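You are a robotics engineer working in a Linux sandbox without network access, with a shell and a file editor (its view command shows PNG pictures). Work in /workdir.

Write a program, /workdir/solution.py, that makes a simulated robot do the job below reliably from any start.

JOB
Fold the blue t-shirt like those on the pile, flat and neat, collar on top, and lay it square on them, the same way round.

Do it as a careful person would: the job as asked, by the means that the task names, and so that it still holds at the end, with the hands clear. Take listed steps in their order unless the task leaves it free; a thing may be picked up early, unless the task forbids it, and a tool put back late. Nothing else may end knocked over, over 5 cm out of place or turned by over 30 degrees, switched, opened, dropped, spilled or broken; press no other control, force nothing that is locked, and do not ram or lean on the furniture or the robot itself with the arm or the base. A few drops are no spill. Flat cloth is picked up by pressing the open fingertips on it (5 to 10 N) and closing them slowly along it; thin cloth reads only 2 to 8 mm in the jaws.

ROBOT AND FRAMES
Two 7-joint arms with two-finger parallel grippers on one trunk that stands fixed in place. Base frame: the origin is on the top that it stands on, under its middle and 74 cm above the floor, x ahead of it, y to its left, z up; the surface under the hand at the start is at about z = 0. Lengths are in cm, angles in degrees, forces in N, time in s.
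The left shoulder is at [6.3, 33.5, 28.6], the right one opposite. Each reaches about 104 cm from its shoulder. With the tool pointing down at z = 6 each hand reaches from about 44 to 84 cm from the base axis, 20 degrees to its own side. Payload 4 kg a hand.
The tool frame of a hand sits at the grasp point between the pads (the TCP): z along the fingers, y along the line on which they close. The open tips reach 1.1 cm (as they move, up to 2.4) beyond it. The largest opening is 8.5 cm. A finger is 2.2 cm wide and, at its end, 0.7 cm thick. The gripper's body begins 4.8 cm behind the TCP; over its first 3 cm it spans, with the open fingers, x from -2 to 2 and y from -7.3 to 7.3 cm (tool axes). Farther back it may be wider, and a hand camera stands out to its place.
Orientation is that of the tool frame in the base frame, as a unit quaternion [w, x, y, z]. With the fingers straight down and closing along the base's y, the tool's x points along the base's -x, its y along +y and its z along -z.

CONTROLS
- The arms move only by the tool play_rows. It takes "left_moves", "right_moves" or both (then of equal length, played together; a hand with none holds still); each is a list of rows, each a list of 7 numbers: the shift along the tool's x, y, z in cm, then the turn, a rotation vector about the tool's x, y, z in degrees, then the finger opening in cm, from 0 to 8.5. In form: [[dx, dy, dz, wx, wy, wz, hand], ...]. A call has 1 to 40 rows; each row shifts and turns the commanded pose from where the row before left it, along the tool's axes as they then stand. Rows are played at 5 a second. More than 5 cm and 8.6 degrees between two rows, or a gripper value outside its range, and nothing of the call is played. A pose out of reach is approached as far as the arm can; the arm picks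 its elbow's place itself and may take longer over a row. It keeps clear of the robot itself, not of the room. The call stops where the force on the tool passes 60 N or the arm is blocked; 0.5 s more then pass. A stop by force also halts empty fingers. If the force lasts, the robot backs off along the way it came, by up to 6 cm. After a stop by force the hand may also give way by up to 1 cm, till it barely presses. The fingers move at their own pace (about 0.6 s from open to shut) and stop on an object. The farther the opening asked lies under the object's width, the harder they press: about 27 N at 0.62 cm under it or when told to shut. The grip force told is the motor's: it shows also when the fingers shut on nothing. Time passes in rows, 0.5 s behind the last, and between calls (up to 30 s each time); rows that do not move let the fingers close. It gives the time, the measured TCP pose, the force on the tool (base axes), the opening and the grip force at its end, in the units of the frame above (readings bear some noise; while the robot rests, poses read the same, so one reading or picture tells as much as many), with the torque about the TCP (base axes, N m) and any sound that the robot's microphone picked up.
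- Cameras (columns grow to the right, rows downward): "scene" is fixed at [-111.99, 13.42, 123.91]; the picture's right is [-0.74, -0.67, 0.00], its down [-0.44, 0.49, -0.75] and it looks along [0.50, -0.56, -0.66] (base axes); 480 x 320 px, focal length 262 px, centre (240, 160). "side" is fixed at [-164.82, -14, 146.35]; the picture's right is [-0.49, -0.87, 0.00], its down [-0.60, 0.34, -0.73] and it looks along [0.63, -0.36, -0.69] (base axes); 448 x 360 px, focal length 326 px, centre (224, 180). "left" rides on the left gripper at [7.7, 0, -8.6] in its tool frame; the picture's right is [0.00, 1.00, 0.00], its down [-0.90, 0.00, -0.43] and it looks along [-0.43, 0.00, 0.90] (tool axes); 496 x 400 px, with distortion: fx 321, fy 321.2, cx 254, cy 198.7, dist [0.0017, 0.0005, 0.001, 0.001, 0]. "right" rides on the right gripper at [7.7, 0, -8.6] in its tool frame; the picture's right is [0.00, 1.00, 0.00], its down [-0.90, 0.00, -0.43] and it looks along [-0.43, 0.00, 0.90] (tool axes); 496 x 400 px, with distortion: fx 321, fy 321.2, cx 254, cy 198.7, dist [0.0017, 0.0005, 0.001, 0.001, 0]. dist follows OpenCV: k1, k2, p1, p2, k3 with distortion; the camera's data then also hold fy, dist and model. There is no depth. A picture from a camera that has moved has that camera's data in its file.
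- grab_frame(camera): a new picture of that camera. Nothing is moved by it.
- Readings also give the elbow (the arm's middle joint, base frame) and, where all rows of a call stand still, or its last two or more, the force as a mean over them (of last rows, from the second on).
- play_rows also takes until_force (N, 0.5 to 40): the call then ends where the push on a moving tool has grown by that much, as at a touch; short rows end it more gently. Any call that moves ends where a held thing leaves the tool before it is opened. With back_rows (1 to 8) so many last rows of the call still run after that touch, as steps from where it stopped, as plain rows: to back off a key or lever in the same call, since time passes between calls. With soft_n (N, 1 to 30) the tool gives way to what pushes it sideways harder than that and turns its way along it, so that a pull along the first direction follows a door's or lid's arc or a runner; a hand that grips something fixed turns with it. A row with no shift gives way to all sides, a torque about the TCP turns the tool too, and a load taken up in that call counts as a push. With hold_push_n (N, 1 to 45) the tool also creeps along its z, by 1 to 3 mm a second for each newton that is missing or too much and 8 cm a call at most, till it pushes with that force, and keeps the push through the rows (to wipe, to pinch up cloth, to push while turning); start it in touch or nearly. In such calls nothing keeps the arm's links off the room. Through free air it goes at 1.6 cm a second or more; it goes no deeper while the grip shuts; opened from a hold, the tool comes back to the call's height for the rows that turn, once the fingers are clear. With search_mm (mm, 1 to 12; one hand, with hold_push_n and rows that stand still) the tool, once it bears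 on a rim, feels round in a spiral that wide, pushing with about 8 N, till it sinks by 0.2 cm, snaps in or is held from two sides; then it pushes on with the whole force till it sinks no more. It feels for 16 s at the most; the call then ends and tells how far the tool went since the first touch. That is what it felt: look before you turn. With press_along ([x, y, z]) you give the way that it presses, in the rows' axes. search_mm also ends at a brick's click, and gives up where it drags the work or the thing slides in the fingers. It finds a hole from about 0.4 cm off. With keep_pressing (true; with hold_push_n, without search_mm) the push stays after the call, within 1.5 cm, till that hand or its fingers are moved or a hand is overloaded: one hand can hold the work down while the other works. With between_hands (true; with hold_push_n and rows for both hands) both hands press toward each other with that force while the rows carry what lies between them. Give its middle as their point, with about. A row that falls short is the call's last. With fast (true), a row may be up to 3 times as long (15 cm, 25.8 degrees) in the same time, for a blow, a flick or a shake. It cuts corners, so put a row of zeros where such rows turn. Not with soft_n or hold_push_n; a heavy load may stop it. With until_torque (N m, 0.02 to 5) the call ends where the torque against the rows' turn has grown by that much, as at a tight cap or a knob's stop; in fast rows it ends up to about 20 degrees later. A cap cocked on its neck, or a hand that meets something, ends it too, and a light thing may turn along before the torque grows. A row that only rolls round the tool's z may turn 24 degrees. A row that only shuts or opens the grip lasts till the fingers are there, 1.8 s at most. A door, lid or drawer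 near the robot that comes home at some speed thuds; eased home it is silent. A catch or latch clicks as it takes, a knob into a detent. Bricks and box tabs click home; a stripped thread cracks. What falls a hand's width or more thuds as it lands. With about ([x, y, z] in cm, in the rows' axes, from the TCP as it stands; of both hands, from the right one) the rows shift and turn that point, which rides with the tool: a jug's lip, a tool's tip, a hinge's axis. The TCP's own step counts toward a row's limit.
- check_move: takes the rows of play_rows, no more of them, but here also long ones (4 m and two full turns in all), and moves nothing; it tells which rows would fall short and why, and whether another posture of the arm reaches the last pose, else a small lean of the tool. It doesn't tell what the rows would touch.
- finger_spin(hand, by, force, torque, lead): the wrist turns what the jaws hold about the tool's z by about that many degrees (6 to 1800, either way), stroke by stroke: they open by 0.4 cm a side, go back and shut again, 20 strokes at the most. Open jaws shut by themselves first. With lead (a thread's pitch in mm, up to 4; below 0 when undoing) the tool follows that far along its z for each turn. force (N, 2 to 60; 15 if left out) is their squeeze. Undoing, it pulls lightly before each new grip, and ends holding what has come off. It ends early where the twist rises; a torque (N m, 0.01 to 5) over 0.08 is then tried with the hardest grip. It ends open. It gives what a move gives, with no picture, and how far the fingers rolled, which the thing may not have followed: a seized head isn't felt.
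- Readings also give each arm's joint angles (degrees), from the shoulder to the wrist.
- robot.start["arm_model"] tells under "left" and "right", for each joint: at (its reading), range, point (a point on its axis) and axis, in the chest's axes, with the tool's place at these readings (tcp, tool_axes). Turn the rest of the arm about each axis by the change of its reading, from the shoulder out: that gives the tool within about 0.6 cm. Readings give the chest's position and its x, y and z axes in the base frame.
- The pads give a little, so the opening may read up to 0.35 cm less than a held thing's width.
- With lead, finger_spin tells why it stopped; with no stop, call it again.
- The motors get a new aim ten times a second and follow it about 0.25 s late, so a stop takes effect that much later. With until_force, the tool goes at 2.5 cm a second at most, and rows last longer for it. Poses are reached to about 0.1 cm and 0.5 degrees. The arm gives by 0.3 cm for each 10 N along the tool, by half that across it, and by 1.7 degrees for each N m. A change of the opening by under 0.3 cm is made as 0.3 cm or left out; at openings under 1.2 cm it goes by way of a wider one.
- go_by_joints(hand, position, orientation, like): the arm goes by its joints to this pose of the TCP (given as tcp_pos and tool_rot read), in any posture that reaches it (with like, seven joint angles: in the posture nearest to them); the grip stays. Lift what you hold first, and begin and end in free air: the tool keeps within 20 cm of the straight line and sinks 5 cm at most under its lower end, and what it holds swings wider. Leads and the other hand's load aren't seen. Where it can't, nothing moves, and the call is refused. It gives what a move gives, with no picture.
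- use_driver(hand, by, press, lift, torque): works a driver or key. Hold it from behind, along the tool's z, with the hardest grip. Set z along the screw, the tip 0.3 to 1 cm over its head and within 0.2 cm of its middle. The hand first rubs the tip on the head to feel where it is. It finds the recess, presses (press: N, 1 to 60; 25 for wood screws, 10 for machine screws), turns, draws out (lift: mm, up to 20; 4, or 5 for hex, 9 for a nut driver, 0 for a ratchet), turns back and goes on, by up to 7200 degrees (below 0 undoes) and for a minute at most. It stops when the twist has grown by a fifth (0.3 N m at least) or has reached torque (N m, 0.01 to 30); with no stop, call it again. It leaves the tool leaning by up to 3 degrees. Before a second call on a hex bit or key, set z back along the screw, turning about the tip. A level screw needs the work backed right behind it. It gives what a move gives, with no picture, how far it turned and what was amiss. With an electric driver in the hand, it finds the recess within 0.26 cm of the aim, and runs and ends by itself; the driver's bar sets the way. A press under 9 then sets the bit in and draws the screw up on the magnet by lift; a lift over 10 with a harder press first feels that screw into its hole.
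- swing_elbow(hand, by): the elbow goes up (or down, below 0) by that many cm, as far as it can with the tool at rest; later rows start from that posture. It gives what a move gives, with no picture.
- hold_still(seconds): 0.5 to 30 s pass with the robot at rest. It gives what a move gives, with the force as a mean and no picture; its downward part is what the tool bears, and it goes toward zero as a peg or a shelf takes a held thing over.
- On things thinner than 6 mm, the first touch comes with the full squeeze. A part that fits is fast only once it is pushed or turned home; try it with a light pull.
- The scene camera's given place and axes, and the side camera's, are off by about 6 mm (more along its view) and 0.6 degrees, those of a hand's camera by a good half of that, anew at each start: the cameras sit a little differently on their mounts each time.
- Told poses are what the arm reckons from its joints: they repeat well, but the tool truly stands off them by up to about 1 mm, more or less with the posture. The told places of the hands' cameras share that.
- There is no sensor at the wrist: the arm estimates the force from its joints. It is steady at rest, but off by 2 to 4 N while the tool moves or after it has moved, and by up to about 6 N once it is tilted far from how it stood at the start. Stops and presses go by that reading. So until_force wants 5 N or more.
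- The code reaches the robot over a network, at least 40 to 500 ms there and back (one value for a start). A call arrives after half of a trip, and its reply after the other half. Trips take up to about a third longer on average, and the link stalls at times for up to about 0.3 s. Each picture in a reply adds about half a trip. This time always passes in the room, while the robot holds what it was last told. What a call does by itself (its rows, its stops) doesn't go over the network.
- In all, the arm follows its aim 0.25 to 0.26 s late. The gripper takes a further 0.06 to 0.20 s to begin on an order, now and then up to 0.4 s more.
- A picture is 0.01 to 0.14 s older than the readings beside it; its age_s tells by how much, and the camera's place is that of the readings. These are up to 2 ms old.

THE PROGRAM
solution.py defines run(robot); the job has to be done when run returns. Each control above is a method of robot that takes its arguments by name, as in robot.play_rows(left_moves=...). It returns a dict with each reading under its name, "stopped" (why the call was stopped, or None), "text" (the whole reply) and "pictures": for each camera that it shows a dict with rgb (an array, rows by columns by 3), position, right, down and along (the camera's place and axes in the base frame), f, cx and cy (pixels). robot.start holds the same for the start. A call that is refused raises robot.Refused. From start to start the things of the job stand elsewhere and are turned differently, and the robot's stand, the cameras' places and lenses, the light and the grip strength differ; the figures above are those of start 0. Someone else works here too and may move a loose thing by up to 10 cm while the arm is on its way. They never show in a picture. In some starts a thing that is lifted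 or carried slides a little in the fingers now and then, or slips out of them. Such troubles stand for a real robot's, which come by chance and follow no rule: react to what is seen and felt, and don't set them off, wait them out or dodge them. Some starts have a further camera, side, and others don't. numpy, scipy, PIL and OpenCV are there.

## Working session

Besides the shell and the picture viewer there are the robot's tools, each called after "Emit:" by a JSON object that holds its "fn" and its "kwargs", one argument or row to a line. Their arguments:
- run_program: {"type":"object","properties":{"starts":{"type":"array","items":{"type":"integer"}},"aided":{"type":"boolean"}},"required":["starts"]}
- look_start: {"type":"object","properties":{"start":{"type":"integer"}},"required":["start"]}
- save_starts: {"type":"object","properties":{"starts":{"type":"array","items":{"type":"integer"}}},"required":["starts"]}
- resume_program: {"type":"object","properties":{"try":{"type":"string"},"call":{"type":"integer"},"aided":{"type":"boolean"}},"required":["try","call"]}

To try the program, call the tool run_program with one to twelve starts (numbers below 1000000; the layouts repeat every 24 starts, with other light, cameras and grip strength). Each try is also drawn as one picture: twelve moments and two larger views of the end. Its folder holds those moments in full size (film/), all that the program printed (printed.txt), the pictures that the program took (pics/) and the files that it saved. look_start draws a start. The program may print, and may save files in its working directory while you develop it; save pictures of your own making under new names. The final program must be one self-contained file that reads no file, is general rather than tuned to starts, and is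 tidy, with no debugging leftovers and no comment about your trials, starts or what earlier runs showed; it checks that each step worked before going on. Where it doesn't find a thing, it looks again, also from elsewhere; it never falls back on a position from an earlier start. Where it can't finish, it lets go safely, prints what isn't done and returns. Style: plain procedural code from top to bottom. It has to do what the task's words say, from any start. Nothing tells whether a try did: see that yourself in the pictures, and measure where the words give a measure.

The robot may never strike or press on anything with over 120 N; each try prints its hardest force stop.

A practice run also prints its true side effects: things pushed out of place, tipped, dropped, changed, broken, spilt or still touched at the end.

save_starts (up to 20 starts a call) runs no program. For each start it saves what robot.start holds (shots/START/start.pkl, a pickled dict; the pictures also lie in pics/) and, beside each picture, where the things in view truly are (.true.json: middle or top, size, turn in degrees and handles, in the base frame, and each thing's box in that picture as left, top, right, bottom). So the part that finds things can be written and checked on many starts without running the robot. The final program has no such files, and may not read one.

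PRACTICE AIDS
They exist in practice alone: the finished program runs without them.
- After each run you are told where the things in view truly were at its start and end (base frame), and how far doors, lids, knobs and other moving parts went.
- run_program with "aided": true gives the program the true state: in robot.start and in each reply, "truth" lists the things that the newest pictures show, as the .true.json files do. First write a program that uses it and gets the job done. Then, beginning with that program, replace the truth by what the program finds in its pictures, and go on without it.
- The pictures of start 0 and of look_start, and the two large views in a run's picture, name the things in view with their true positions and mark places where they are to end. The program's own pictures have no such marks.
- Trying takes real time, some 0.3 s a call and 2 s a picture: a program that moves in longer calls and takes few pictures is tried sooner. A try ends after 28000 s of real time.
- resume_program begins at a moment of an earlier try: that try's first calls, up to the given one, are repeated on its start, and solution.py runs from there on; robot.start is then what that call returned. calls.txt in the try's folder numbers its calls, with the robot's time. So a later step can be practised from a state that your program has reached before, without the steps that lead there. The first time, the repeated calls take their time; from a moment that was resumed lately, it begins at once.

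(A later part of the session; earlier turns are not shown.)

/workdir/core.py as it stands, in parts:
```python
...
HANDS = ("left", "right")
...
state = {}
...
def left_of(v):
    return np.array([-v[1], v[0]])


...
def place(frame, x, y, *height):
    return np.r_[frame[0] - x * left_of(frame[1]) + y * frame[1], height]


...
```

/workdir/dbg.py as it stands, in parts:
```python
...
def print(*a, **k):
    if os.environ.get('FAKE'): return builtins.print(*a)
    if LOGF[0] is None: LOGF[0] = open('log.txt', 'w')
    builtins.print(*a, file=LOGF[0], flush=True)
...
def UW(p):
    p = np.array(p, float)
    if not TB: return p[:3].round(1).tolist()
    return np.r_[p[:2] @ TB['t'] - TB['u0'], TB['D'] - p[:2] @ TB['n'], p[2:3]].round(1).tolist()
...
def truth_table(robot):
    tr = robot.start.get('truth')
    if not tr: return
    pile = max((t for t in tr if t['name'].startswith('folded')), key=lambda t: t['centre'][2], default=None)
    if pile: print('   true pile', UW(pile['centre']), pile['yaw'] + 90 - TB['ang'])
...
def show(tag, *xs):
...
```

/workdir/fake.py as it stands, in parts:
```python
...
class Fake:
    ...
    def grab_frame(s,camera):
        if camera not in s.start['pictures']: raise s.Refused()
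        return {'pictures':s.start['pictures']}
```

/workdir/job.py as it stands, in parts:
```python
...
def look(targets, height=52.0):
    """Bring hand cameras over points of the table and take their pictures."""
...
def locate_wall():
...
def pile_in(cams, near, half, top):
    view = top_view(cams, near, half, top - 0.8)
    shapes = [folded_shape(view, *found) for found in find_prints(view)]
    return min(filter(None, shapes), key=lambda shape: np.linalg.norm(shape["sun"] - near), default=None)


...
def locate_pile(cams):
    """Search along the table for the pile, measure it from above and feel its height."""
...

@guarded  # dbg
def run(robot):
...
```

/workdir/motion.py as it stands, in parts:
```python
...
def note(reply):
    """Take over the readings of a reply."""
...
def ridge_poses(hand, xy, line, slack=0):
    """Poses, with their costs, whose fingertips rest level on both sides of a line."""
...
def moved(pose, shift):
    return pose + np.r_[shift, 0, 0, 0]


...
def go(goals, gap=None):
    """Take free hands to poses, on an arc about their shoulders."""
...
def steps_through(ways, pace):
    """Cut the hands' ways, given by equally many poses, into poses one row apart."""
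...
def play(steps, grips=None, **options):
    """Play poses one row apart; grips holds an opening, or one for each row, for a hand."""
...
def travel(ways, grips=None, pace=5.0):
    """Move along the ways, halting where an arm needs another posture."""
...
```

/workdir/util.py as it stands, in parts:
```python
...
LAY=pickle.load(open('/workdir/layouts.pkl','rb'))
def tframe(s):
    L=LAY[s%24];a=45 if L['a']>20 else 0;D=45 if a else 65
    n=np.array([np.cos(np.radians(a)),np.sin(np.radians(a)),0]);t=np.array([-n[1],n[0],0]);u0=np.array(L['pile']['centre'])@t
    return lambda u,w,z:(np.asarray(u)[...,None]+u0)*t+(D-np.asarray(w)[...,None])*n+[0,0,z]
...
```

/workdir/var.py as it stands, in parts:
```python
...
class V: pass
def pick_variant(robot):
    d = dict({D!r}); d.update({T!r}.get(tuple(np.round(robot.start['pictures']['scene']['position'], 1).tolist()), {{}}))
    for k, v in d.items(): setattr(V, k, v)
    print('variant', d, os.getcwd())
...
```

```bash
cd /workdir && sed -n 62,262p motion.py; cat res.py fl.py
```

```text
    out = wrist - SHOULDER[hand]
    forearm, side = units(wrist - elbow), units(np.cross(UP, out))
    local = np.stack([np.cross(side, forearm), side, forearm], 1) @ axes
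    bend = np.degrees(np.arccos(np.clip(local[:, 2, 2], -1, 1)))
    swing = np.degrees(np.arctan2(local[:, 1, 2], local[:, 0, 2]))
    swing = np.where(np.abs(swing) > 110, wrap(swing + 180), swing) * np.minimum(bend / 30, 1)
    twist = np.degrees(np.arctan2(local[:, 0, 1] - local[:, 1, 0], -local[:, 0, 0] - local[:, 1, 1]))
    bearing = np.degrees(np.arctan2(out[:, 1], out[:, 0]))
    rough = 180 + bearing - poses[:, 5]
    twist = rough + wrap(twist - rough)
    return bearing, bend, twist, twist - swing


def over(x):
    return np.maximum(x, 0) ** 2


def strain(hand, poses, beside=None, room=0.0):
    """How near each pose takes the arm to its limits, the wall, the table, the mast and the other arm."""
    elbow, wrist, _, span = arm_joints(hand, poses)
    bearing, bend, twist, last_joint = wrist_angles(hand, poses)
    points = arm_points(hand, poses)
    cost = 0.3 * over(span - 68) + 6 * over(span - 72) + 4 * over(28.5 - span) + 0.2 * over(32 - span) + 0.3 * over(bend - 106)
    cost += over(19 - np.linalg.norm((wrist - SHOULDER[hand])[:, :2], axis=1))
    cost += 0.2 * over(np.maximum(np.abs(twist), np.abs(last_joint)) - 150) + 0.02 * over(np.abs(bearing) - 120)
    cost += 3 * over(9 - from_wall(points[:, :-1]).min(1)) + 3 * over(6 - from_wall(points[:, -1]))
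    cost += 0.15 * over(16 - from_wall(elbow)) + 0.01 * over(22 - bend)
    cost += 3 * over(np.minimum(poses[:, 2] + 3, 9) - points[:, -1, 2]) + over(12 - wrist[:, 2])
    cost += 2 * over(12.5 - np.linalg.norm(points[..., :2], axis=-1).min(1))
    cost += 2 * over(13 - cdist(points[:, -4:].reshape(-1, 3), SHOULDER[hand] + COLUMN).reshape(len(poses), -1).min(1))
    rival, girth = SHOULDER[other(hand)] + COLUMN, np.full(len(COLUMN), GIRTH[0])
    if beside is not None:
        rival, girth = np.vstack([rival, arm_points(other(hand), beside[None])[0]]), np.r_[girth, GIRTH + room]
    gaps = (cdist(points.reshape(-1, 3), rival) - girth).min(1).reshape(len(poses), -1) - GIRTH
    return cost + over(-gaps.min(1))


def grid(*ranges):
    return [a.ravel() for a in np.meshgrid(*[np.asarray(r, float) for r in ranges])]


def level_pose(hand, tip, yaws, beside=None, twist=0.0):
    """The least strained pose with both fingertips level at a point, with the wrist twisted about so far."""
    yaw, size = grid(yaws, np.arange(-55, 56, 2.5))
    poses = np.c_[np.zeros((len(yaw), 3)), (size * direction(yaw)).T, yaw]
    poses[:, :3] = tip - tip_of(poses)
    cost = strain(hand, poses, beside) + 0.003 * size ** 2 + 0.0004 * (wrist_angles(hand, poses)[2] - twist) ** 2
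    return poses[cost.argmin()]


def ridge_poses(hand, xy, line, slack=0):
    """Poses, with their costs, whose fingertips rest level on both sides of a line."""
    yaw, size, off = grid(heading(line) + np.arange(-360, 541, 180), np.arange(-54, 55, 9), np.unique(np.linspace(-slack, slack, 5)))
    yaw += off
    poses = np.c_[np.zeros((len(yaw), 3)), (size * direction(yaw)).T, yaw]
    poses[:, :3] = np.r_[xy[:2], 0] - tip_of(poses)
    costs = strain(hand, poses) + 0.003 * (size ** 2 + off ** 2) + 0.0002 * wrist_angles(hand, poses)[2] ** 2
    best = costs.argsort()[:30 if slack else 14]
    return poses[best], costs[best]


def clashes(lefts, rights):
    """The strain from each other's nearness, for each left pose with each right one."""
    return np.array([strain("left", lefts, pose) - strain("left", lefts) for pose in rights]).T


def best_pair(left, right, extra=0.0):
    """The cheapest pair from the poses, with their costs, of both hands, and its cost."""
    costs = left[1][:, None] + right[1] + clashes(left[0], right[0]) + extra
    i, j = np.unravel_index(costs.argmin(), costs.shape)
    return {"left": left[0][i], "right": right[0][j]}, costs[i, j]


def ridge_pair(left, right, line=None, slack=0):
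    line = left - right if line is None else line
    return best_pair(ridge_poses("left", left, line, slack), ridge_poses("right", right, line, slack))


def view_pose(hand, xy, height, yaws=None, beside=None):
    """The least strained pose whose camera looks steeply down on a point of the table."""
    yaw, size, slant = grid(np.arange(-120, 420, 15) if yaws is None else yaws,
                            np.arange(-50, 31, 5), np.arange(-15, 16, 7.5))
    poses = np.c_[np.zeros((len(yaw), 3)), (size * direction(yaw) + slant * direction(yaw + 90)).T, yaw]
    sight = rotation(poses).apply(SIGHT_IN_TOOL)
    poses[:, :3] = np.r_[xy, 0] - height * sight - rotation(poses).apply(CAMERA_IN_TOOL)
    cost = strain(hand, poses, beside) + 40 * (1 + sight[:, 2]) + 0.0001 * (yaw - state["pose"][hand][5]) ** 2
    return poses[cost.argmin()]


def moved(pose, shift):
    return pose + np.r_[shift, 0, 0, 0]


def tip_of(pose):
    return pose[..., :3] + TIP * rotation(pose).apply([0, 0, 1])


def smoothest(hand, choices, beside):
    """One pose from each set of (poses, costs), so that strain and change of pose are least."""
    before, total, links = state["pose"][hand][None], np.zeros(1), []
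    for (poses, cost), rival in zip(choices, beside):
        step = cdist(poses * CHANGE, before * CHANGE, "sqeuclidean") + total
        links.append(step.argmin(1))
        total, before = step.min(1) + cost + strain(hand, poses, rival), poses
    index, way = total.argmin(), []
    for (poses, _), link in zip(choices[::-1], links[::-1]):
        way.insert(0, poses[index])
        index = link[index]
    return way


def plan(choices):
    """Ways for one hand or both, clear of each other."""
    count = len(next(iter(choices.values())))
    ways = {hand: [None if hand in choices else state["pose"][hand]] * count for hand in HANDS}
    for hand in ("left", "right", "left") if len(choices) == 2 else choices:
        ways[hand] = smoothest(hand, choices[hand], ways[other(hand)])
    log_plan(ways, choices)  # dbg
    if max(strain(hand, ways[hand][-1][None], ways[other(hand)][-1])[0] for hand in choices) > 120:
        raise Trouble("a place is out of the arms' reach")
    return {hand: ways[hand] for hand in choices}


def linkage(hand, angles):
    """For rows of joint angles: the joints' places, the tool's place and axes, and the Jacobian."""
    model = state["robot"].start["arm_model"][hand]
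    turn, shift = np.eye(3)[None], np.array(state["robot"].start["chest position"])
    points, axes = np.zeros((2, len(angles), 7, 3))
    for i, change in enumerate(np.radians(angles - model["at"]).T):
        points[:, i], axes[:, i] = turn @ model["point"][i] + shift, turn @ model["axis"][i]
        turn = turn @ Rotation.from_rotvec(np.outer(change, model["axis"][i])).as_matrix()
        shift = points[:, i] - turn @ model["point"][i]
    tcp = turn @ model["tcp"] + shift
    jacobian = np.concatenate([np.cross(axes, tcp[:, None] - points) / 100, axes], 2).transpose(0, 2, 1)
    return points, tcp, turn @ np.transpose(model["tool_axes"]), jacobian


def follow(hand, angles, pose):
    """Rows of joint angles after a step to a pose, made like the robot does: with the least joint motion."""
    for share in (0.4, 0.6, 1.0):
        _, tcp, turn, jacobian = linkage(hand, angles)
        miss = np.c_[(pose[:3] - tcp) / 100, (rotation(pose) * Rotation.from_matrix(turn).inv()).as_rotvec()]
        back = jacobian.transpose(0, 2, 1)
        angles = angles + share * np.degrees(back @ np.linalg.solve(jacobian @ back + 4e-4 * np.eye(6), miss[..., None]))[..., 0]
    return angles


def postures(hand):
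    """The arm's joint angles, and others for the same pose with the elbow swung either way."""
    found = [np.array([state["reply"][hand + "_joint angles"]], float)]
    angles = np.repeat(found[0], 2, 0)
    swing = np.outer([1, -1], np.linalg.svd(linkage(hand, found[0])[3][0])[2][-1])
    for _ in range(9):
        free = np.linalg.svd(linkage(hand, angles)[3])[2][:, -1]
        swing = free * np.sign((free * swing).sum(1, keepdims=True))
        angles = follow(hand, angles + 16 * swing, state["pose"][hand])
        found.append(angles)
    found = np.vstack(found)
    if state["grip"][hand] > 2:
        found = np.vstack([found, wrap(found * [1, 1, 1, 1, 1, -1, 1] + [0, 0, 0, 0, 180, 0, 180])])
    return found


def forecast(hand, angles, poses):
    """From each posture and at each pose: how near the arm drifts to the wall, the mast and its end stops."""
    low, high = np.transpose(state["robot"].start["arm_model"][hand]["range"])
    risks = []
    for pose, highest in zip(poses, arm_joints(hand, np.array(poses))[0]):
        angles = follow(hand, angles, pose)
        shoulder, elbow, wrist = linkage(hand, angles)[0][:, 1::2].transpose(1, 0, 2)
        links = np.vstack([np.linspace(shoulder, elbow, 7), np.linspace(elbow, wrist, 5)[1:-1]])
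        stops = over(np.maximum(low - angles, angles - high) + 4)[:, [0, 1, 2, 4, 6]].sum(1)
        astray = np.linalg.norm(elbow - highest, axis=1)
        risks.append(over(12 - from_wall(elbow)) + 0.15 * over(12 - np.linalg.norm(links[..., :2], axis=-1).min(0))
                     + 0.05 * stops + 0.05 * over(astray - 15) + 0.001 * astray ** 2)
    return np.array(risks).T


def safe_steps(hand, poses):
    """How many of the poses the arm can pass safely, after taking a better posture if there is need."""
    choices, reply = postures(hand), state["reply"]
    risks = forecast(hand, choices, [state["pose"][hand], *poses])
    lasts = np.argmax(np.c_[risks - risks.min(0) > 2.5, np.ones(len(risks))], axis=1)
    best = (risks.mean(1) + 0.003 * np.abs(choices - choices[0]).max(1) - lasts).argmin()
    if lasts[0] < min(lasts[best] - 2 * (lasts[best] <= len(poses)), 12) and tip_of(state["pose"][hand])[2] > 6:
        try:
            note(state["robot"].go_by_joints(hand=hand, position=reply[hand + "_tcp_pos"],
                                             orientation=reply[hand + "_tool_rot"], like=choices[best].tolist()))
            lasts[0] = lasts[best]
        except state["robot"].Refused:
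            note(state["robot"].swing_elbow(hand=hand, by=15))
            log("refused")  # dbg
        log("posture")  # dbg
        print("   wanted", hand, choices[best].round())  # dbg
    return len(poses) if lasts[0] > len(poses) else max(lasts[0] - 3, 4)


def go(goals, gap=None):
    """Take free hands to poses, on an arc about their shoulders."""
    count = 2 + int(max(np.linalg.norm((goal - state["pose"][hand]) * [1, 1, 1, 0.3, 0.3, 0.2])
                        for hand, goal in goals.items()) / 9)
# res.py RUN [cols] which... : rectified hand pictures of all starts of a run; which = indices into the run's cam list (negative from the end) or tags
import sys,glob,os,re;from util import *
runs=sorted(glob.glob(f'runs/{sys.argv[1]}_start*'),key=lambda r:int(r.split('start')[1]));cols=int(sys.argv[2]);ims=[];names=[]
only=os.environ.get('S')
for r in runs:
    s=int(r.split('start')[1])
    if only and str(s) not in only.split(','): continue
    log=open(r+'/log.txt').read();fs=sorted(glob.glob(r+'/cam*.pkl'))
    for w in sys.argv[3:]:
        if w.lstrip('-').isdigit(): f=fs[int(w)-(int(w)>0)];kind='pile'
        else:
            tag,i=w.split(':');m=[x for x in re.finditer(r'\* '+tag,log)]
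            try: f=fs[int(re.findall(r'cam (\d+)',log[:m[int(i)].start()])[-1])-1]
            except IndexError: f=fs[-1]
            kind='T' if tag=='shirt' else 'pile'
        cam=pickle.load(open(f,'rb'))[0];L=LAY[s%24];c=np.array(L['pile']['centre']);fr=tframe(s);o=fr(0,0,0)[:2];t=fr(1,0,0)[:2]-o;n=fr(0,1,0)[:2]-o;wc=(c[:2]-o)@n
        if kind=='T': k=float(os.environ.get('K',4.5));im=tortho(cam,s,0.6,0,82,-3,62,k)
        else:
            k=float(os.environ.get('K',7));im=tortho(cam,s,5.5,-22,26,wc-24,wc+25,k,False);a=L['pile']['yaw']
            P=[c[:2]+x*14.3*np.array([np.cos(np.radians(a)),np.sin(np.radians(a))])+y*18.6*np.array([-np.sin(np.radians(a)),np.cos(np.radians(a))]) for x,y in((1,1),(1,-1),(-1,-1),(-1,1))]
            cv2.polylines(im,[np.array([[(26-(p-o)@t)*k,((p-o)@n-wc+24)*k] for p in P]).round().astype(np.int32)],True,(0,255,0))
        ims.append(im);names.append(f'{s} {os.path.basename(f)[3:5]}')
cv2.imwrite('v/a.png',mont(ims,cols,None,names))
# fl.py RUN cols kinds idx... : scene/side pictures (idx-th of that kind) of all starts
import sys,glob,os;from util import *
runs=sorted(glob.glob(f'runs/{sys.argv[1]}_start*'),key=lambda r:int(r.split('start')[1]));cols=int(sys.argv[2]);ims=[];names=[];only=os.environ.get('S')
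U,Wc,Z,R=eval(os.environ.get('AT','30,30,30,55'));W=int(os.environ.get('W',320))
for r in runs:
    s=int(r.split('start')[1])
    if only and str(s) not in only.split(','): continue
    for w in sys.argv[3:]:
        kind,i=w.split(':');fs=[f for f in sorted(glob.glob(f'{r}/pics/*_{kind}.png')) if '/000_' not in f]
        try: f=fs[int(i)]
        except IndexError: continue
        c=loadpic(f);im=np.ascontiguousarray(c['rgb'][...,::-1])
        if 'dist' not in c:
            uv,z=proj(c,tframe(s)(U,Wc,Z));k=W/(2*c['f']*R/z)
            im=cv2.warpAffine(im,np.array([[k,0,W/2-k*uv[0]],[0,k,W/2-k*uv[1]]]),(W,W),flags=cv2.INTER_CUBIC)
        else: im=cv2.resize(im[:,48:448],(W,W))
        ims.append(im);names.append(f'{s} {os.path.basename(f)[:-4]}')
cv2.imwrite('v/a.png',mont(ims,cols,None,names))
```

```bash
cd /workdir && cat res.py | head -5; for s in 0 6 11 13 12 14 16 18 19 22 23 3; do echo == $s; grep -E '^   \*|own' runs/025_start$s/log.txt | tail -n +7; done
```

```text
# res.py RUN [cols] which... : rectified hand pictures of all starts of a run; which = indices into the run's cam list (negative from the end) or tags
import sys,glob,os,re;from util import *
runs=sorted(glob.glob(f'runs/{sys.argv[1]}_start*'),key=lambda r:int(r.split('start')[1]));cols=int(sys.argv[2]);ims=[];names=[]
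only=os.environ.get('S')
for r in runs:
== 0
== 6
   * shirt ('F', [46.7, 6.2], -1.9) 35.34 48.64 0.0
   * flap [[-24.3, 15.0], [-21.7, 32.1]]
   * shirt ('F', [46.7, 6.2], -1.9)
   * side [12.98, 11.42] 35.18
   * shirt ('F', [30.7, 6.9], -9.8)
== 11
== 13
== 12
== 14
== 16
   * shirt ('F', [47.8, 8.0], -0.5) 33.55 48.53 -0.25
   * flap [[-21.6, 14.9], [-21.5, 30.3]]
== 18
== 19
   * shirt ('F', [45.4, 9.9], -4.4) 32.07 49.1 -0.25
   * flap [[-23.8, 14.9], [-21.8, 28.9]]
== 22
   * shirt ('F', [45.2, 12.4], 6.1) 29.99 55.44 -4.0
   * flap [[-18.0, 11.4], [-23.1, 26.8]]
   * shirt ('F', [45.2, 12.4], 6.1)
   * side [16.38, 16.04] 29.86
== 23
== 3
```

```bash
cd /workdir && K=3.6 python3 res.py 025 4 shirt:0
```

```text
(no output)
```

View /workdir/v/a.png

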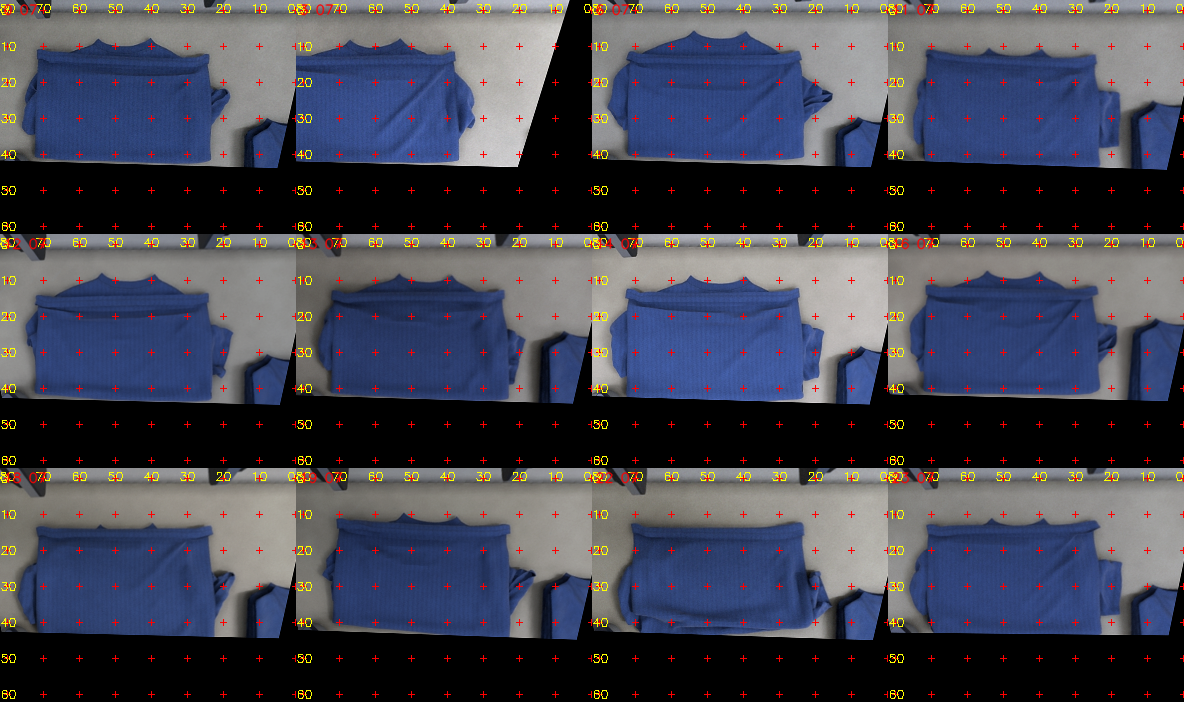

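```bash
cd /workdir && for s in 16 19; do grep -A14 '\* flap' runs/025_start$s/log.txt | cut -c1-260; done; grep -A40 '\* flap' runs/025_start6/log.txt | cut -c1-220; head -3 runs/025_start16/log.txt; grep pole runs/025_start{16,19,6}/log.txt
```

```text
   * flap [[-21.6, 14.9], [-21.5, 30.3]]
[492s t=64.1] play  l:[26.7, 22.4, 11.2] [-7, -17, 247] Fz-0.9 o4.04 r:[26.4, 38.7, 11.4] [0, 0, 225] Fz0.0 o4.04
      J [50, 63, 27, 44, -43, 76, -94] dE5 c0 [-18, 25, -25, 119, 17, 39, 27] dE6 c0 lerr7 w15 rerr1 w56
[513s t=67.7] play  l:[28.4, 22.7, 3.1] [-8, -17, 247] Fz4.4 o0.6 r:[28.3, 38.5, 2.8] [0, 0, 225] Fz8.3 o0.72
      J [51, 66, 26, 53, -46, 66, -87] dE6 c0 [-7, 36, -15, 125, 25, 22, 17] dE5 c0 lerr1 w21 rerr1 w50
[524s t=68.9] wait  l:[28.4, 22.7, 3.1] [-8, -17, 247] Fz4.4 o0.6 r:[28.3, 38.5, 2.8] [0, 0, 225] Fz8.4 o0.72
      J [51, 66, 26, 53, -46, 66, -87] dE6 c0 [-7, 36, -15, 125, 25, 22, 17] dE5 c0
[540s t=70.9] play  l:[33.8, 22.6, 6.2] [6, -22, 244] Fz-1.4 o0.52 r:[33.2, 38.7, 6.4] [0, 0, 224] Fz-2.8 o0.48
      J [56, 49, 21, 88, -52, 36, -68] dE6 c0 [-4, 28, -18, 129, 20, 25, 13] dE5 c0 lerr1 w23 rerr1 w51
[562s t=73.4] play stopped in row 3 (left hand): the arm was blocked (upper arm on something outside); the commanded pose is now the measured one l:[36.8, 25.4, 7.0] [18, -31, 237] Fz9.2 o0.52 r:[35.5, 38.6, 6.5] [0, 0, 224] Fz-1.5 o0.48
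      J [26, 49, -35, 108, -62, -17, -34] dE13 c4 [0, 27, -18, 131, 20, 25, 10] dE5 c3 lerr29 w2 rerr5 w50
Traceback (most recent call last):
  File "solution.py", line 749, in g
    try: f(robot)
         ~^^^^^^^
[338s t=52.2] play  l:[23.0, 25.7, 11.3] [-12, -24, 63] Fz1.1 o4.05 r:[25.9, 40.2, 11.4] [0, 0, 242] Fz0.6 o4.0
      J [44, 70, 12, 28, -38, 79, 84] dE1 c4 [-37, 30, -47, 121, 33, 43, 31] dE13 c0 lerr2 w15 rerr7 w59
[375s t=55.6] play  l:[25.1, 25.4, 3.0] [-13, -24, 62] Fz5.0 o0.37 r:[27.6, 40.3, 2.8] [0, 0, 242] Fz10.5 o0.69
      J [44, 70, 10, 43, -41, 66, 94] dE2 c1 [-22, 38, -31, 128, 48, 26, 16] dE11 c0 lerr1 w16 rerr1 w54
[393s t=56.8] wait  l:[25.1, 25.4, 3.0] [-13, -24, 62] Fz5.1 o0.37 r:[27.6, 40.3, 2.8] [0, 0, 242] Fz10.5 o0.69
      J [44, 70, 10, 43, -41, 66, 94] dE2 c1 [-22, 38, -31, 128, 48, 26, 16] dE11 c0
[429s t=59.5] play  l:[30.0, 25.2, 7.3] [-2, -29, 62] Fz-1.4 o0.32 r:[30.6, 40.9, 6.2] [5, 25, 244] Fz-1.4 o0.48
      J [46, 53, 6, 76, -44, 41, 107] dE1 c0 [-62, 48, -57, 132, 36, 23, 44] dE21 c0 lerr1 w16 rerr1 w56
[453s t=61.6] play stopped in row 4 (left hand): the arm was blocked (upper arm on something outside); the commanded pose is now the measured one l:[36.5, 26.6, 8.1] [15, -35, 63] Fz2.1 o0.32 r:[34.7, 40.3, 6.5] [-3, 26, 249] Fz-0.2 o0.48
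      J [26, 48, -34, 107, -58, -12, 136] dE13 c1 [-57, 51, -61, 130, 35, 31, 44] dE23 c1 lerr10 w3 rerr2 w71
Traceback (most recent call last):
  File "solution.py", line 749, in g
    try: f(robot)
         ~^^^^^^^
[482s t=53.8] play  l:[23.4, 21.4, 11.3] [0, -18, 88] Fz-1.8 o4.0 r:[26.0, 39.3, 11.4] [0, 0, 223] Fz-0.2 o4.09
      J [41, 63, -3, 40, -12, 65, 53] dE1 c0 [-18, 25, -23, 119, 15, 38, 28] dE6 c0 lerr1 w14 rerr12 w55
[503s t=56.6] play  l:[25.3, 21.6, 3.0] [-1, -18, 88] Fz2.8 o0.45 r:[27.8, 39.0, 2.8] [1, 0, 223] Fz8.9 o0.45
      J [41, 65, -4, 52, -14, 52, 58] dE2 c0 [-8, 35, -13, 125, 23, 21, 18] dE5 c0 lerr1 w14 rerr1 w50
[513s t=57.6] wait  l:[25.3, 21.6, 3.0] [-1, -18, 88] Fz2.0 o0.45 r:[27.8, 39.0, 2.8] [1, 0, 223] Fz8.5 o0.45
      J [40, 65, -4, 52, -14, 52, 58] dE2 c0 [-8, 35, -13, 126, 23, 21, 18] dE5 c0
[542s t=61.1] play  l:[40.3, 21.3, 3.9] [10, -16, 103] Fz3.1 o0.39 r:[37.3, 38.9, 3.9] [-6, 11, 210] Fz9.3 o0.36
      J [47, 44, 1, 100, -15, 18, 44] dE0 c0 [-13, 35, -24, 130, 5, 22, 18] dE8 c0 lerr2 w15 rerr0 w49
[561s t=63.6] play  l:[44.3, 21.1, 13.7] [10, -16, 103] Fz0.7 o3.0 r:[41.4, 38.9, 13.5] [-6, 10, 210] Fz-1.0 o2.97
      J [50, 30, 6, 104, -14, 28, 42] dE1 c0 [-15, 18, -32, 129, -4, 40, 17] dE6 c0 lerr2 w18 rerr1 w51
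[565s t=66.8] play  l:[53.3, 20.4, 45.3] [-6, -16, 45] Fz-0.6 o8.51 r:[-7.3, 36.2, 43.9] [24, -7, 165] Fz-1.3 o8.51
      J [34, 14, -5, 66, -15, 94, 95] dE1 c0 [-26, 31, -13, 46, 6, 78, 1] dE3 c0 rerr1 w58 lerr0 w15
   cam 8
   * shirt ('F', [46.7, 6.2], -1.9)
   * side [12.98, 11.42] 35.18
[569s t=71.6] play  l:[35.2, 17.1, 11.4] [0, 0, 219] Fz-0.9 o4.03 r:[37.4, 38.0, 11.6] [-7, -5, 219] Fz-1.1 o4.03
      J [57, 55, 30, 60, -26, 71, -68] dE7 c0 [-1, 25, -27, 121, 18, 47, 1] dE7 c0 lerr1 w15 rerr1 w52
[659s t=84.7] play  l:[35.1, 17.2, 3.3] [0, 0, 219] Fz10.4 o0.39 r:[37.3, 37.8, 3.1] [-7, -6, 219] Fz15.8 o0.76
      J [57, 60, 29, 64, -29, 62, -67] dE8 c0 [7, 36, -18, 125, 27, 32, -8] dE6 c0 lerr1 w24 rerr1 w45
[666s t=85.7] wait  l:[35.1, 17.2, 3.3] [0, 0, 219] Fz10.4 o0.39 r:[37.2, 37.8, 3.1] [-7, -6, 219] Fz15.0 o0.31
      J [57, 60, 29, 64, -29, 62, -67] dE8 c0 [7, 36, -18, 125, 27, 32, -8] dE6 c0
[709s t=92.7] play  l:[38.3, 17.1, 17.6] [20, -21, 224] Fz-1.2 o0.36 r:[38.9, 37.9, 17.4] [16, -30, 222] Fz-2.7 o0.28
      J [60, 30, 24, 102, -37, 24, -55] dE6 c0 [32, 21, -25, 124, 43, 64, -45] dE6 c0 lerr1 w23 rerr7 w48
[721s t=94.9] posture  l:[38.3, 17.1, 17.6] [20, -21, 224] Fz-1.6 o0.36 r:[38.8, 38.0, 17.4] [16, -30, 222] Fz-2.3 o0.28
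      J [45, 29, 3, 102, -8, 20, -80] dE0 c0 [32, 21, -25, 124, 43, 64, -44] dE6 c0
   wanted left [ 45.  29.   2. 102.  -7.  20. -81.]
[734s t=97.2] play  l:[52.2, 16.6, 3.6] [21, -21, 225] Fz-0.8 o0.36 r:[52.3, 37.4, 3.4] [15, -28, 223] Fz-1.7 o0.31
      J [36, 39, -9, 134, -10, -22, -76] dE4 c1 [54, 45, -24, 123, 48, 54, -76] dE10 c0 lerr2 w13 rerr1 w35
[743s t=99.7] play  l:[53.7, 16.6, 13.6] [21, -21, 225] Fz-0.7 o3.05 r:[53.7, 37.0, 13.6] [14, -28, 223] Fz-1.4 o3.0
      J [38, 20, -5, 132, -13, -2, -74] dE2 c4 [50, 31, -32, 118, 36, 68, -63] dE9 c0 lerr1 w13 rerr1 w35
[746s t=103.6] play  l:[45.9, 24.1, 45.7] [13, 2, 225] Fz-0.3 o8.51 r:[-7.0, 36.3, 44.2] [24, -7, 163] Fz-1.0 o8.51
      J [67, 28, 20, 44, 2, 102, -95] dE2 c0 [-20, 30, 1, 47, -2, 78, 3] dE0 c0 rerr1 w54 lerr1 w19
   cam 9
   * shirt ('F', [30.7, 6.9], -9.8)
Traceback (most recent call last):
  File "solution.py", line 749, in g
    try: f(robot)
         ~^^^^^^^
  File "solution.py", line 1179, in run
    lay_on_pile(*front_frame(place(frame, 0, 16), 1.0))
variant {'span': 21.6, 'turn': 48, 'end': 13.5, 'touch': 3, 'trail': 15, 'row': 10.5, 'sweep': 4, 'spare': 2, 'half': 14, 'gap': 3, 'inset': 0.8, 'drift': 0, 'taken': 1, 'park': 40, 'lead': 12, 'finish': 'a', 'hold': 11, 'yoke': 9, 'jaw': 6, 'drag': 3, 'over': 2, 'back': 3, 'foot': 6} /workdir/runs/025_start16
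[2s t=2.5] play  l:[35.4, -11.3, 41.5] [-12, -11, 15] Fz-1.9 o8.52 r:[54.2, -44.3, 41.5] [-5, -16, 45] Fz-1.4 o8.52
      J [45, 32, -3, 46, -15, 102, 114] dE1 c0 [5, 29, 17, 52, 8, 103, -122] dE2 c0 lerr1 w17 rerr1 w49
runs/025_start16/log.txt:   R [51.1, 64.5, 28.6] pole [78.7, 45.4] L [97.8, 17.8, 28.6]
runs/025_start19/log.txt:   R [50.9, 63.7, 28.6] pole [78.6, 44.9] L [98.0, 17.5, 28.6]
runs/025_start6/log.txt:   R [51.3, 64.5, 28.6] pole [78.9, 45.4] L [97.9, 17.8, 28.6]
```

```bash
cd /workdir && S=6,22 K=5 python3 res.py 025 3 shirt:0 shirt:1 shirt:2
```

```text
(no output)
```

View /workdir/v/a.png

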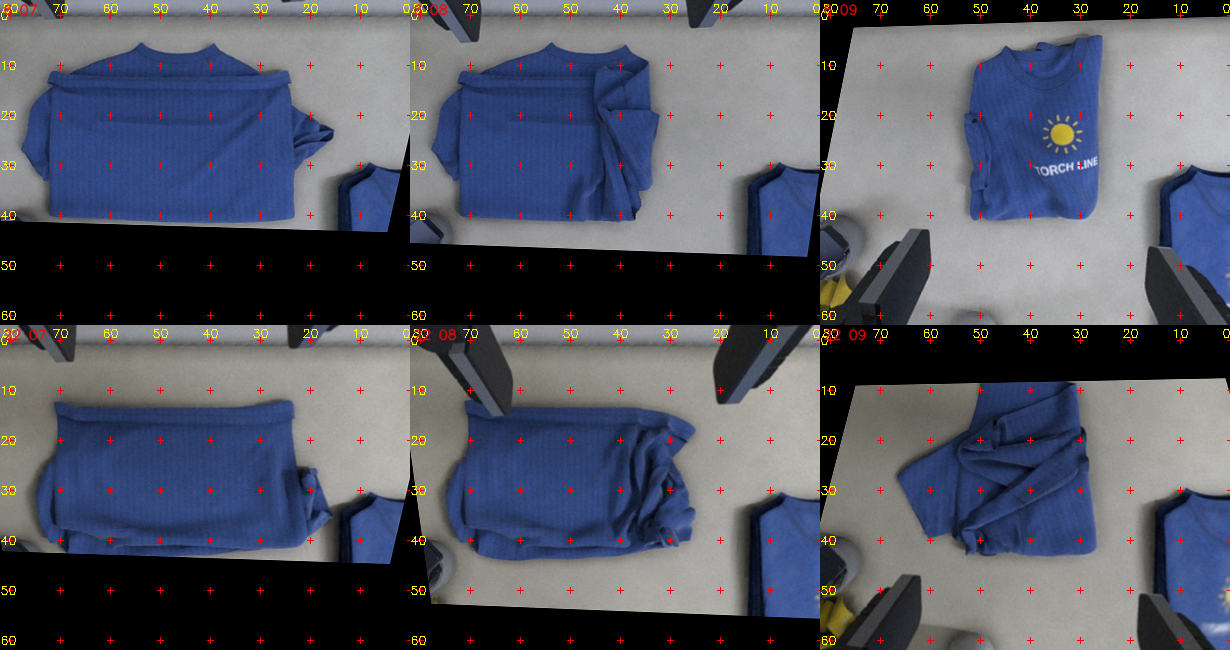

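```bash
cd /workdir && cat mk.sh var.py dd.sh dry.py
python3 - <<'E'
import pickle,numpy as np
from util import *
for s in range(24):
    L=LAY[s];c=np.array(L['pile']['centre']);fr=tframe(s);o=fr(0,0,0)[:2];t=fr(1,0,0)[:2]-o;n=fr(0,1,0)[:2]-o
    f=lambda p:(round(float((np.array(p)[:2]-o)@t),1),round(float((np.array(p)[:2]-o)@n),1))
    print(s,'pile',f(c),'R',f([6,-33]),'pole',f([0,0]),'L',f([6,33]))
E
```

```text
#!/bin/bash
cat core.py motion.py dbg.py "$@" > solution.py && python3 -c "import ast;ast.parse(open('solution.py').read())"
# var.py "defaults" 29:"half=2" 30:"..."  -> opt.py, solution.py
import sys,pickle,os,numpy as np
D=eval('dict(%s)'%sys.argv[1]);T={}
for a in sys.argv[2:]:
    s,v=a.split(':',1);p=pickle.load(open(f'shots/{s}/start.pkl','rb'))['pictures']['scene']['position']
    T[tuple(np.round(p,1).tolist())]=eval('dict(%s)'%v)
open('opt.py','w').write(f'''
class V: pass
def pick_variant(robot):
    d = dict({D!r}); d.update({T!r}.get(tuple(np.round(robot.start['pictures']['scene']['position'], 1).tolist()), {{}}))
    for k, v in d.items(): setattr(V, k, v)
    print('variant', d, os.getcwd())
''')
os.system('./mk.sh opt.py job.py')
#!/bin/bash
n=$#; h=$(( (n+1)/2 ))
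(python3 dry.py ${@:1:$h} > /tmp/a.txt 2>&1 & python3 dry.py ${@:$((h+1))} > /tmp/b.txt 2>&1; wait); cat /tmp/a.txt /tmp/b.txt | grep -v '^$' | cut -c1-200 | head -${N:-45}
# kinematic dry run with perception replaced by the truth: dry.py [-v] N...
import os,sys;os.environ['FAKE']='1'
import numpy as np,solution as S,fake,time
from util import *
V='-v' in sys.argv
if not V:
    S.log=lambda tag:None;S.predict=lambda *a:None;S.log_plan=lambda *a:None;S.print=lambda *a,**k:print(*a) if 'Traceback' in str(a[0]) else None
    S.show=lambda tag,*a:print('*',tag,np.round(a[0]),end=' ') if tag in('centre','offset','final grasps') else None
S.keep=lambda c:None
for n in [int(a) for a in sys.argv[1:] if a!='-v']:
    print('\n=====',n,'AB'[int(LAY[n%24]['a']>20)]);S.TB.clear();S.state.clear();f=fake.Fake(n);t0=time.time()
    tr=f.start['truth'];sh=[t for t in tr if t['name']=='blue t-shirt'][0];P=LAY[n%24]['pile'];c=np.array(P['centre'][:2]);d=-S.direction(P['yaw']+90)
    A,B=[np.array(q[:2]) for q in sh['own_corners'][:2]]
    S.find_prints=lambda v:[((c+1.5*d,d),np.ones(1))]
    S.pile_in=lambda *a:{'frame':(c-17.4*d,d),'sun':c+1.5*d,'width':27.2,'length':35.1}
    e=S.unit(B-A);m=-S.left_of(e)
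    K=[{'tip':A,'back':e,'ahead':m,'flaw':.3},{'tip':B,'back':-e,'ahead':m,'flaw':.3}]
    S.corners_in=lambda *a:K
    S.unfolded_cloth=lambda v:[np.linalg.norm(v['xy']-sh['centre'][:2],axis=-1)<10]
    def shape(l,r):
        return np.array([(x,36) for x in np.arange(-r,l,.25)]+[(x,y) for x in(l,-r) for y in np.arange(5,36,.25)]+[(x,max(0,abs(x)-7)*.4) for x in np.arange(-r,l,.25)])
    def bf(fr):
        S.overview(S.place(fr,0,17),.6);S.outline=lambda *a:(np.array([S.place(fr,*p) for p in shape(23.3,14)]),np.ones(len(shape(23.3,14)),bool))
        return fr,shape(23.3,23.3),np.array([[-25.,12]])
    def ff(near,z):
        S.overview(near,z);d=-S.state['wall'][0];return (near-16*d,d),shape(14,14)
    S.back_frame=bf;S.front_frame=ff
    pr=f.play_rows
    def play(**k):
        if 'until_force' in k:
            k.pop('until_force')
            for h in k: k[h]=k[h][:16]
        return pr(**k)
    f.play_rows=play
    S.run(f);print('\n sim t',round(f.t),'postures',f.np,'cpu',round(time.time()-t0))
0 pile (-0.0, 48.4) R (51.3, 64.1) pole (78.9, 45.0) L (98.0, 17.4)
1 pile (0.0, 45.2) R (24.8, 59.0) pole (57.8, 65.0) L (90.8, 59.0)
2 pile (0.0, 49.2) R (55.6, 64.1) pole (83.2, 45.0) L (102.3, 17.4)
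3 pile (0.0, 48.3) R (25.9, 59.0) pole (58.9, 65.0) L (91.9, 59.0)
4 pile (0.0, 47.2) R (56.2, 64.1) pole (83.8, 45.0) L (102.9, 17.4)
5 pile (0.0, 47.5) R (55.2, 64.1) pole (82.8, 45.0) L (101.9, 17.4)
6 pile (-0.0, 48.4) R (51.3, 64.1) pole (78.9, 45.0) L (98.0, 17.4)
7 pile (0.0, 49.7) R (30.9, 64.1) pole (58.5, 45.0) L (77.6, 17.4)
8 pile (0.0, 48.9) R (26.0, 59.0) pole (59.0, 65.0) L (92.0, 59.0)
9 pile (-0.0, 46.6) R (55.9, 64.1) pole (83.5, 45.0) L (102.6, 17.4)
10 pile (0.0, 47.2) R (26.1, 59.0) pole (59.1, 65.0) L (92.1, 59.0)
11 pile (0.0, 43.1) R (51.4, 64.1) pole (79.0, 45.0) L (98.1, 17.4)
12 pile (-0.0, 48.4) R (51.3, 64.1) pole (78.9, 45.0) L (98.0, 17.4)
13 pile (-0.0, 42.5) R (51.2, 64.1) pole (78.8, 45.0) L (97.9, 17.4)
14 pile (0.0, 47.0) R (51.1, 64.1) pole (78.6, 45.0) L (97.7, 17.4)
15 pile (0.0, 41.6) R (26.0, 59.0) pole (59.0, 65.0) L (92.0, 59.0)
16 pile (0.0, 39.8) R (50.8, 64.1) pole (78.3, 45.0) L (97.4, 17.4)
17 pile (0.0, 46.7) R (25.6, 59.0) pole (58.6, 65.0) L (91.6, 59.0)
18 pile (0.0, 46.6) R (50.9, 64.1) pole (78.5, 45.0) L (97.6, 17.4)
19 pile (0.0, 44.1) R (50.7, 64.1) pole (78.3, 45.0) L (97.4, 17.4)
20 pile (0.0, 47.7) R (26.6, 59.0) pole (59.6, 65.0) L (92.6, 59.0)
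21 pile (0.0, 48.3) R (25.9, 59.0) pole (58.9, 65.0) L (91.9, 59.0)
22 pile (-0.0, 48.4) R (51.3, 64.1) pole (78.9, 45.0) L (98.0, 17.4)
23 pile (-0.0, 48.4) R (51.3, 64.1) pole (78.9, 45.0) L (98.0, 17.4)
```

```bash
cd /workdir && cp job.py job_025.py && python3 - <<'E'
s=open('job.py').read()
s=s[:s.index('@guarded')]
s+='''
def shove(side, distance, z):
    pile = state["pile"]
    start = place(pile["frame"], -side * (pile["width"] / 2 + 4.5), pile["length"] / 2)
    poses, costs = ridge_poses("right", start, left_of(pile["frame"][1]))
    pose = poses[(costs + 0.02 * (poses[:, 3:5] ** 2).sum(1)).argmin()]
    pose[2] = z + 1.1
    go({"right": moved(pose, [0, 0, 12])}, 8.5)
    travel({"right": [pose]})
    way = -side * left_of(pile["frame"][1])
    for d in (3, 4.5, 3 + distance / 2, 3 + distance):
        play(steps_through({"right": [moved(pose, np.r_[way * d, 0])]}, 1.5))
        print("   force", state["reply"]["right_ft_force"])
    travel({"right": [moved(pose, np.r_[way * (distance + 1), 0]), moved(pose, np.r_[way * (distance + 1), 14])]})
    near = pile["sun"] + way * distance
    cam = look({"right": near}, 54.0)
    state["pile"] = pile_in(cam, near, 35, state["top"])
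    show("pile", state["pile"])
    for t in state["robot"].grab_frame(camera="scene").get("truth", []):
        if t["name"].startswith("folded"): print("   * slab", UW(t["centre"]), t["yaw"])


@guarded  # dbg
def run(robot):
    pick_variant(robot)  # dbg
    state.update(robot=robot, pose={}, opening={}, white={}, grip={hand: 8.5 for hand in HANDS})
    note(robot.start)
    cams = locate_pile(locate_wall())
    truth_table(robot)  # dbg
    shove(1, V.d, V.z)
    shove(-1, V.d, V.z)
'''
open('job.py','w').write(s)
E
python3 var.py "d=8,z=0.6" 6:"z=1.2" 12:"z=2.4" 2:"d=14" 3:"d=3"; cp job.py e_push.py; cp job_025.py job.py
```

```text
(no output)
```

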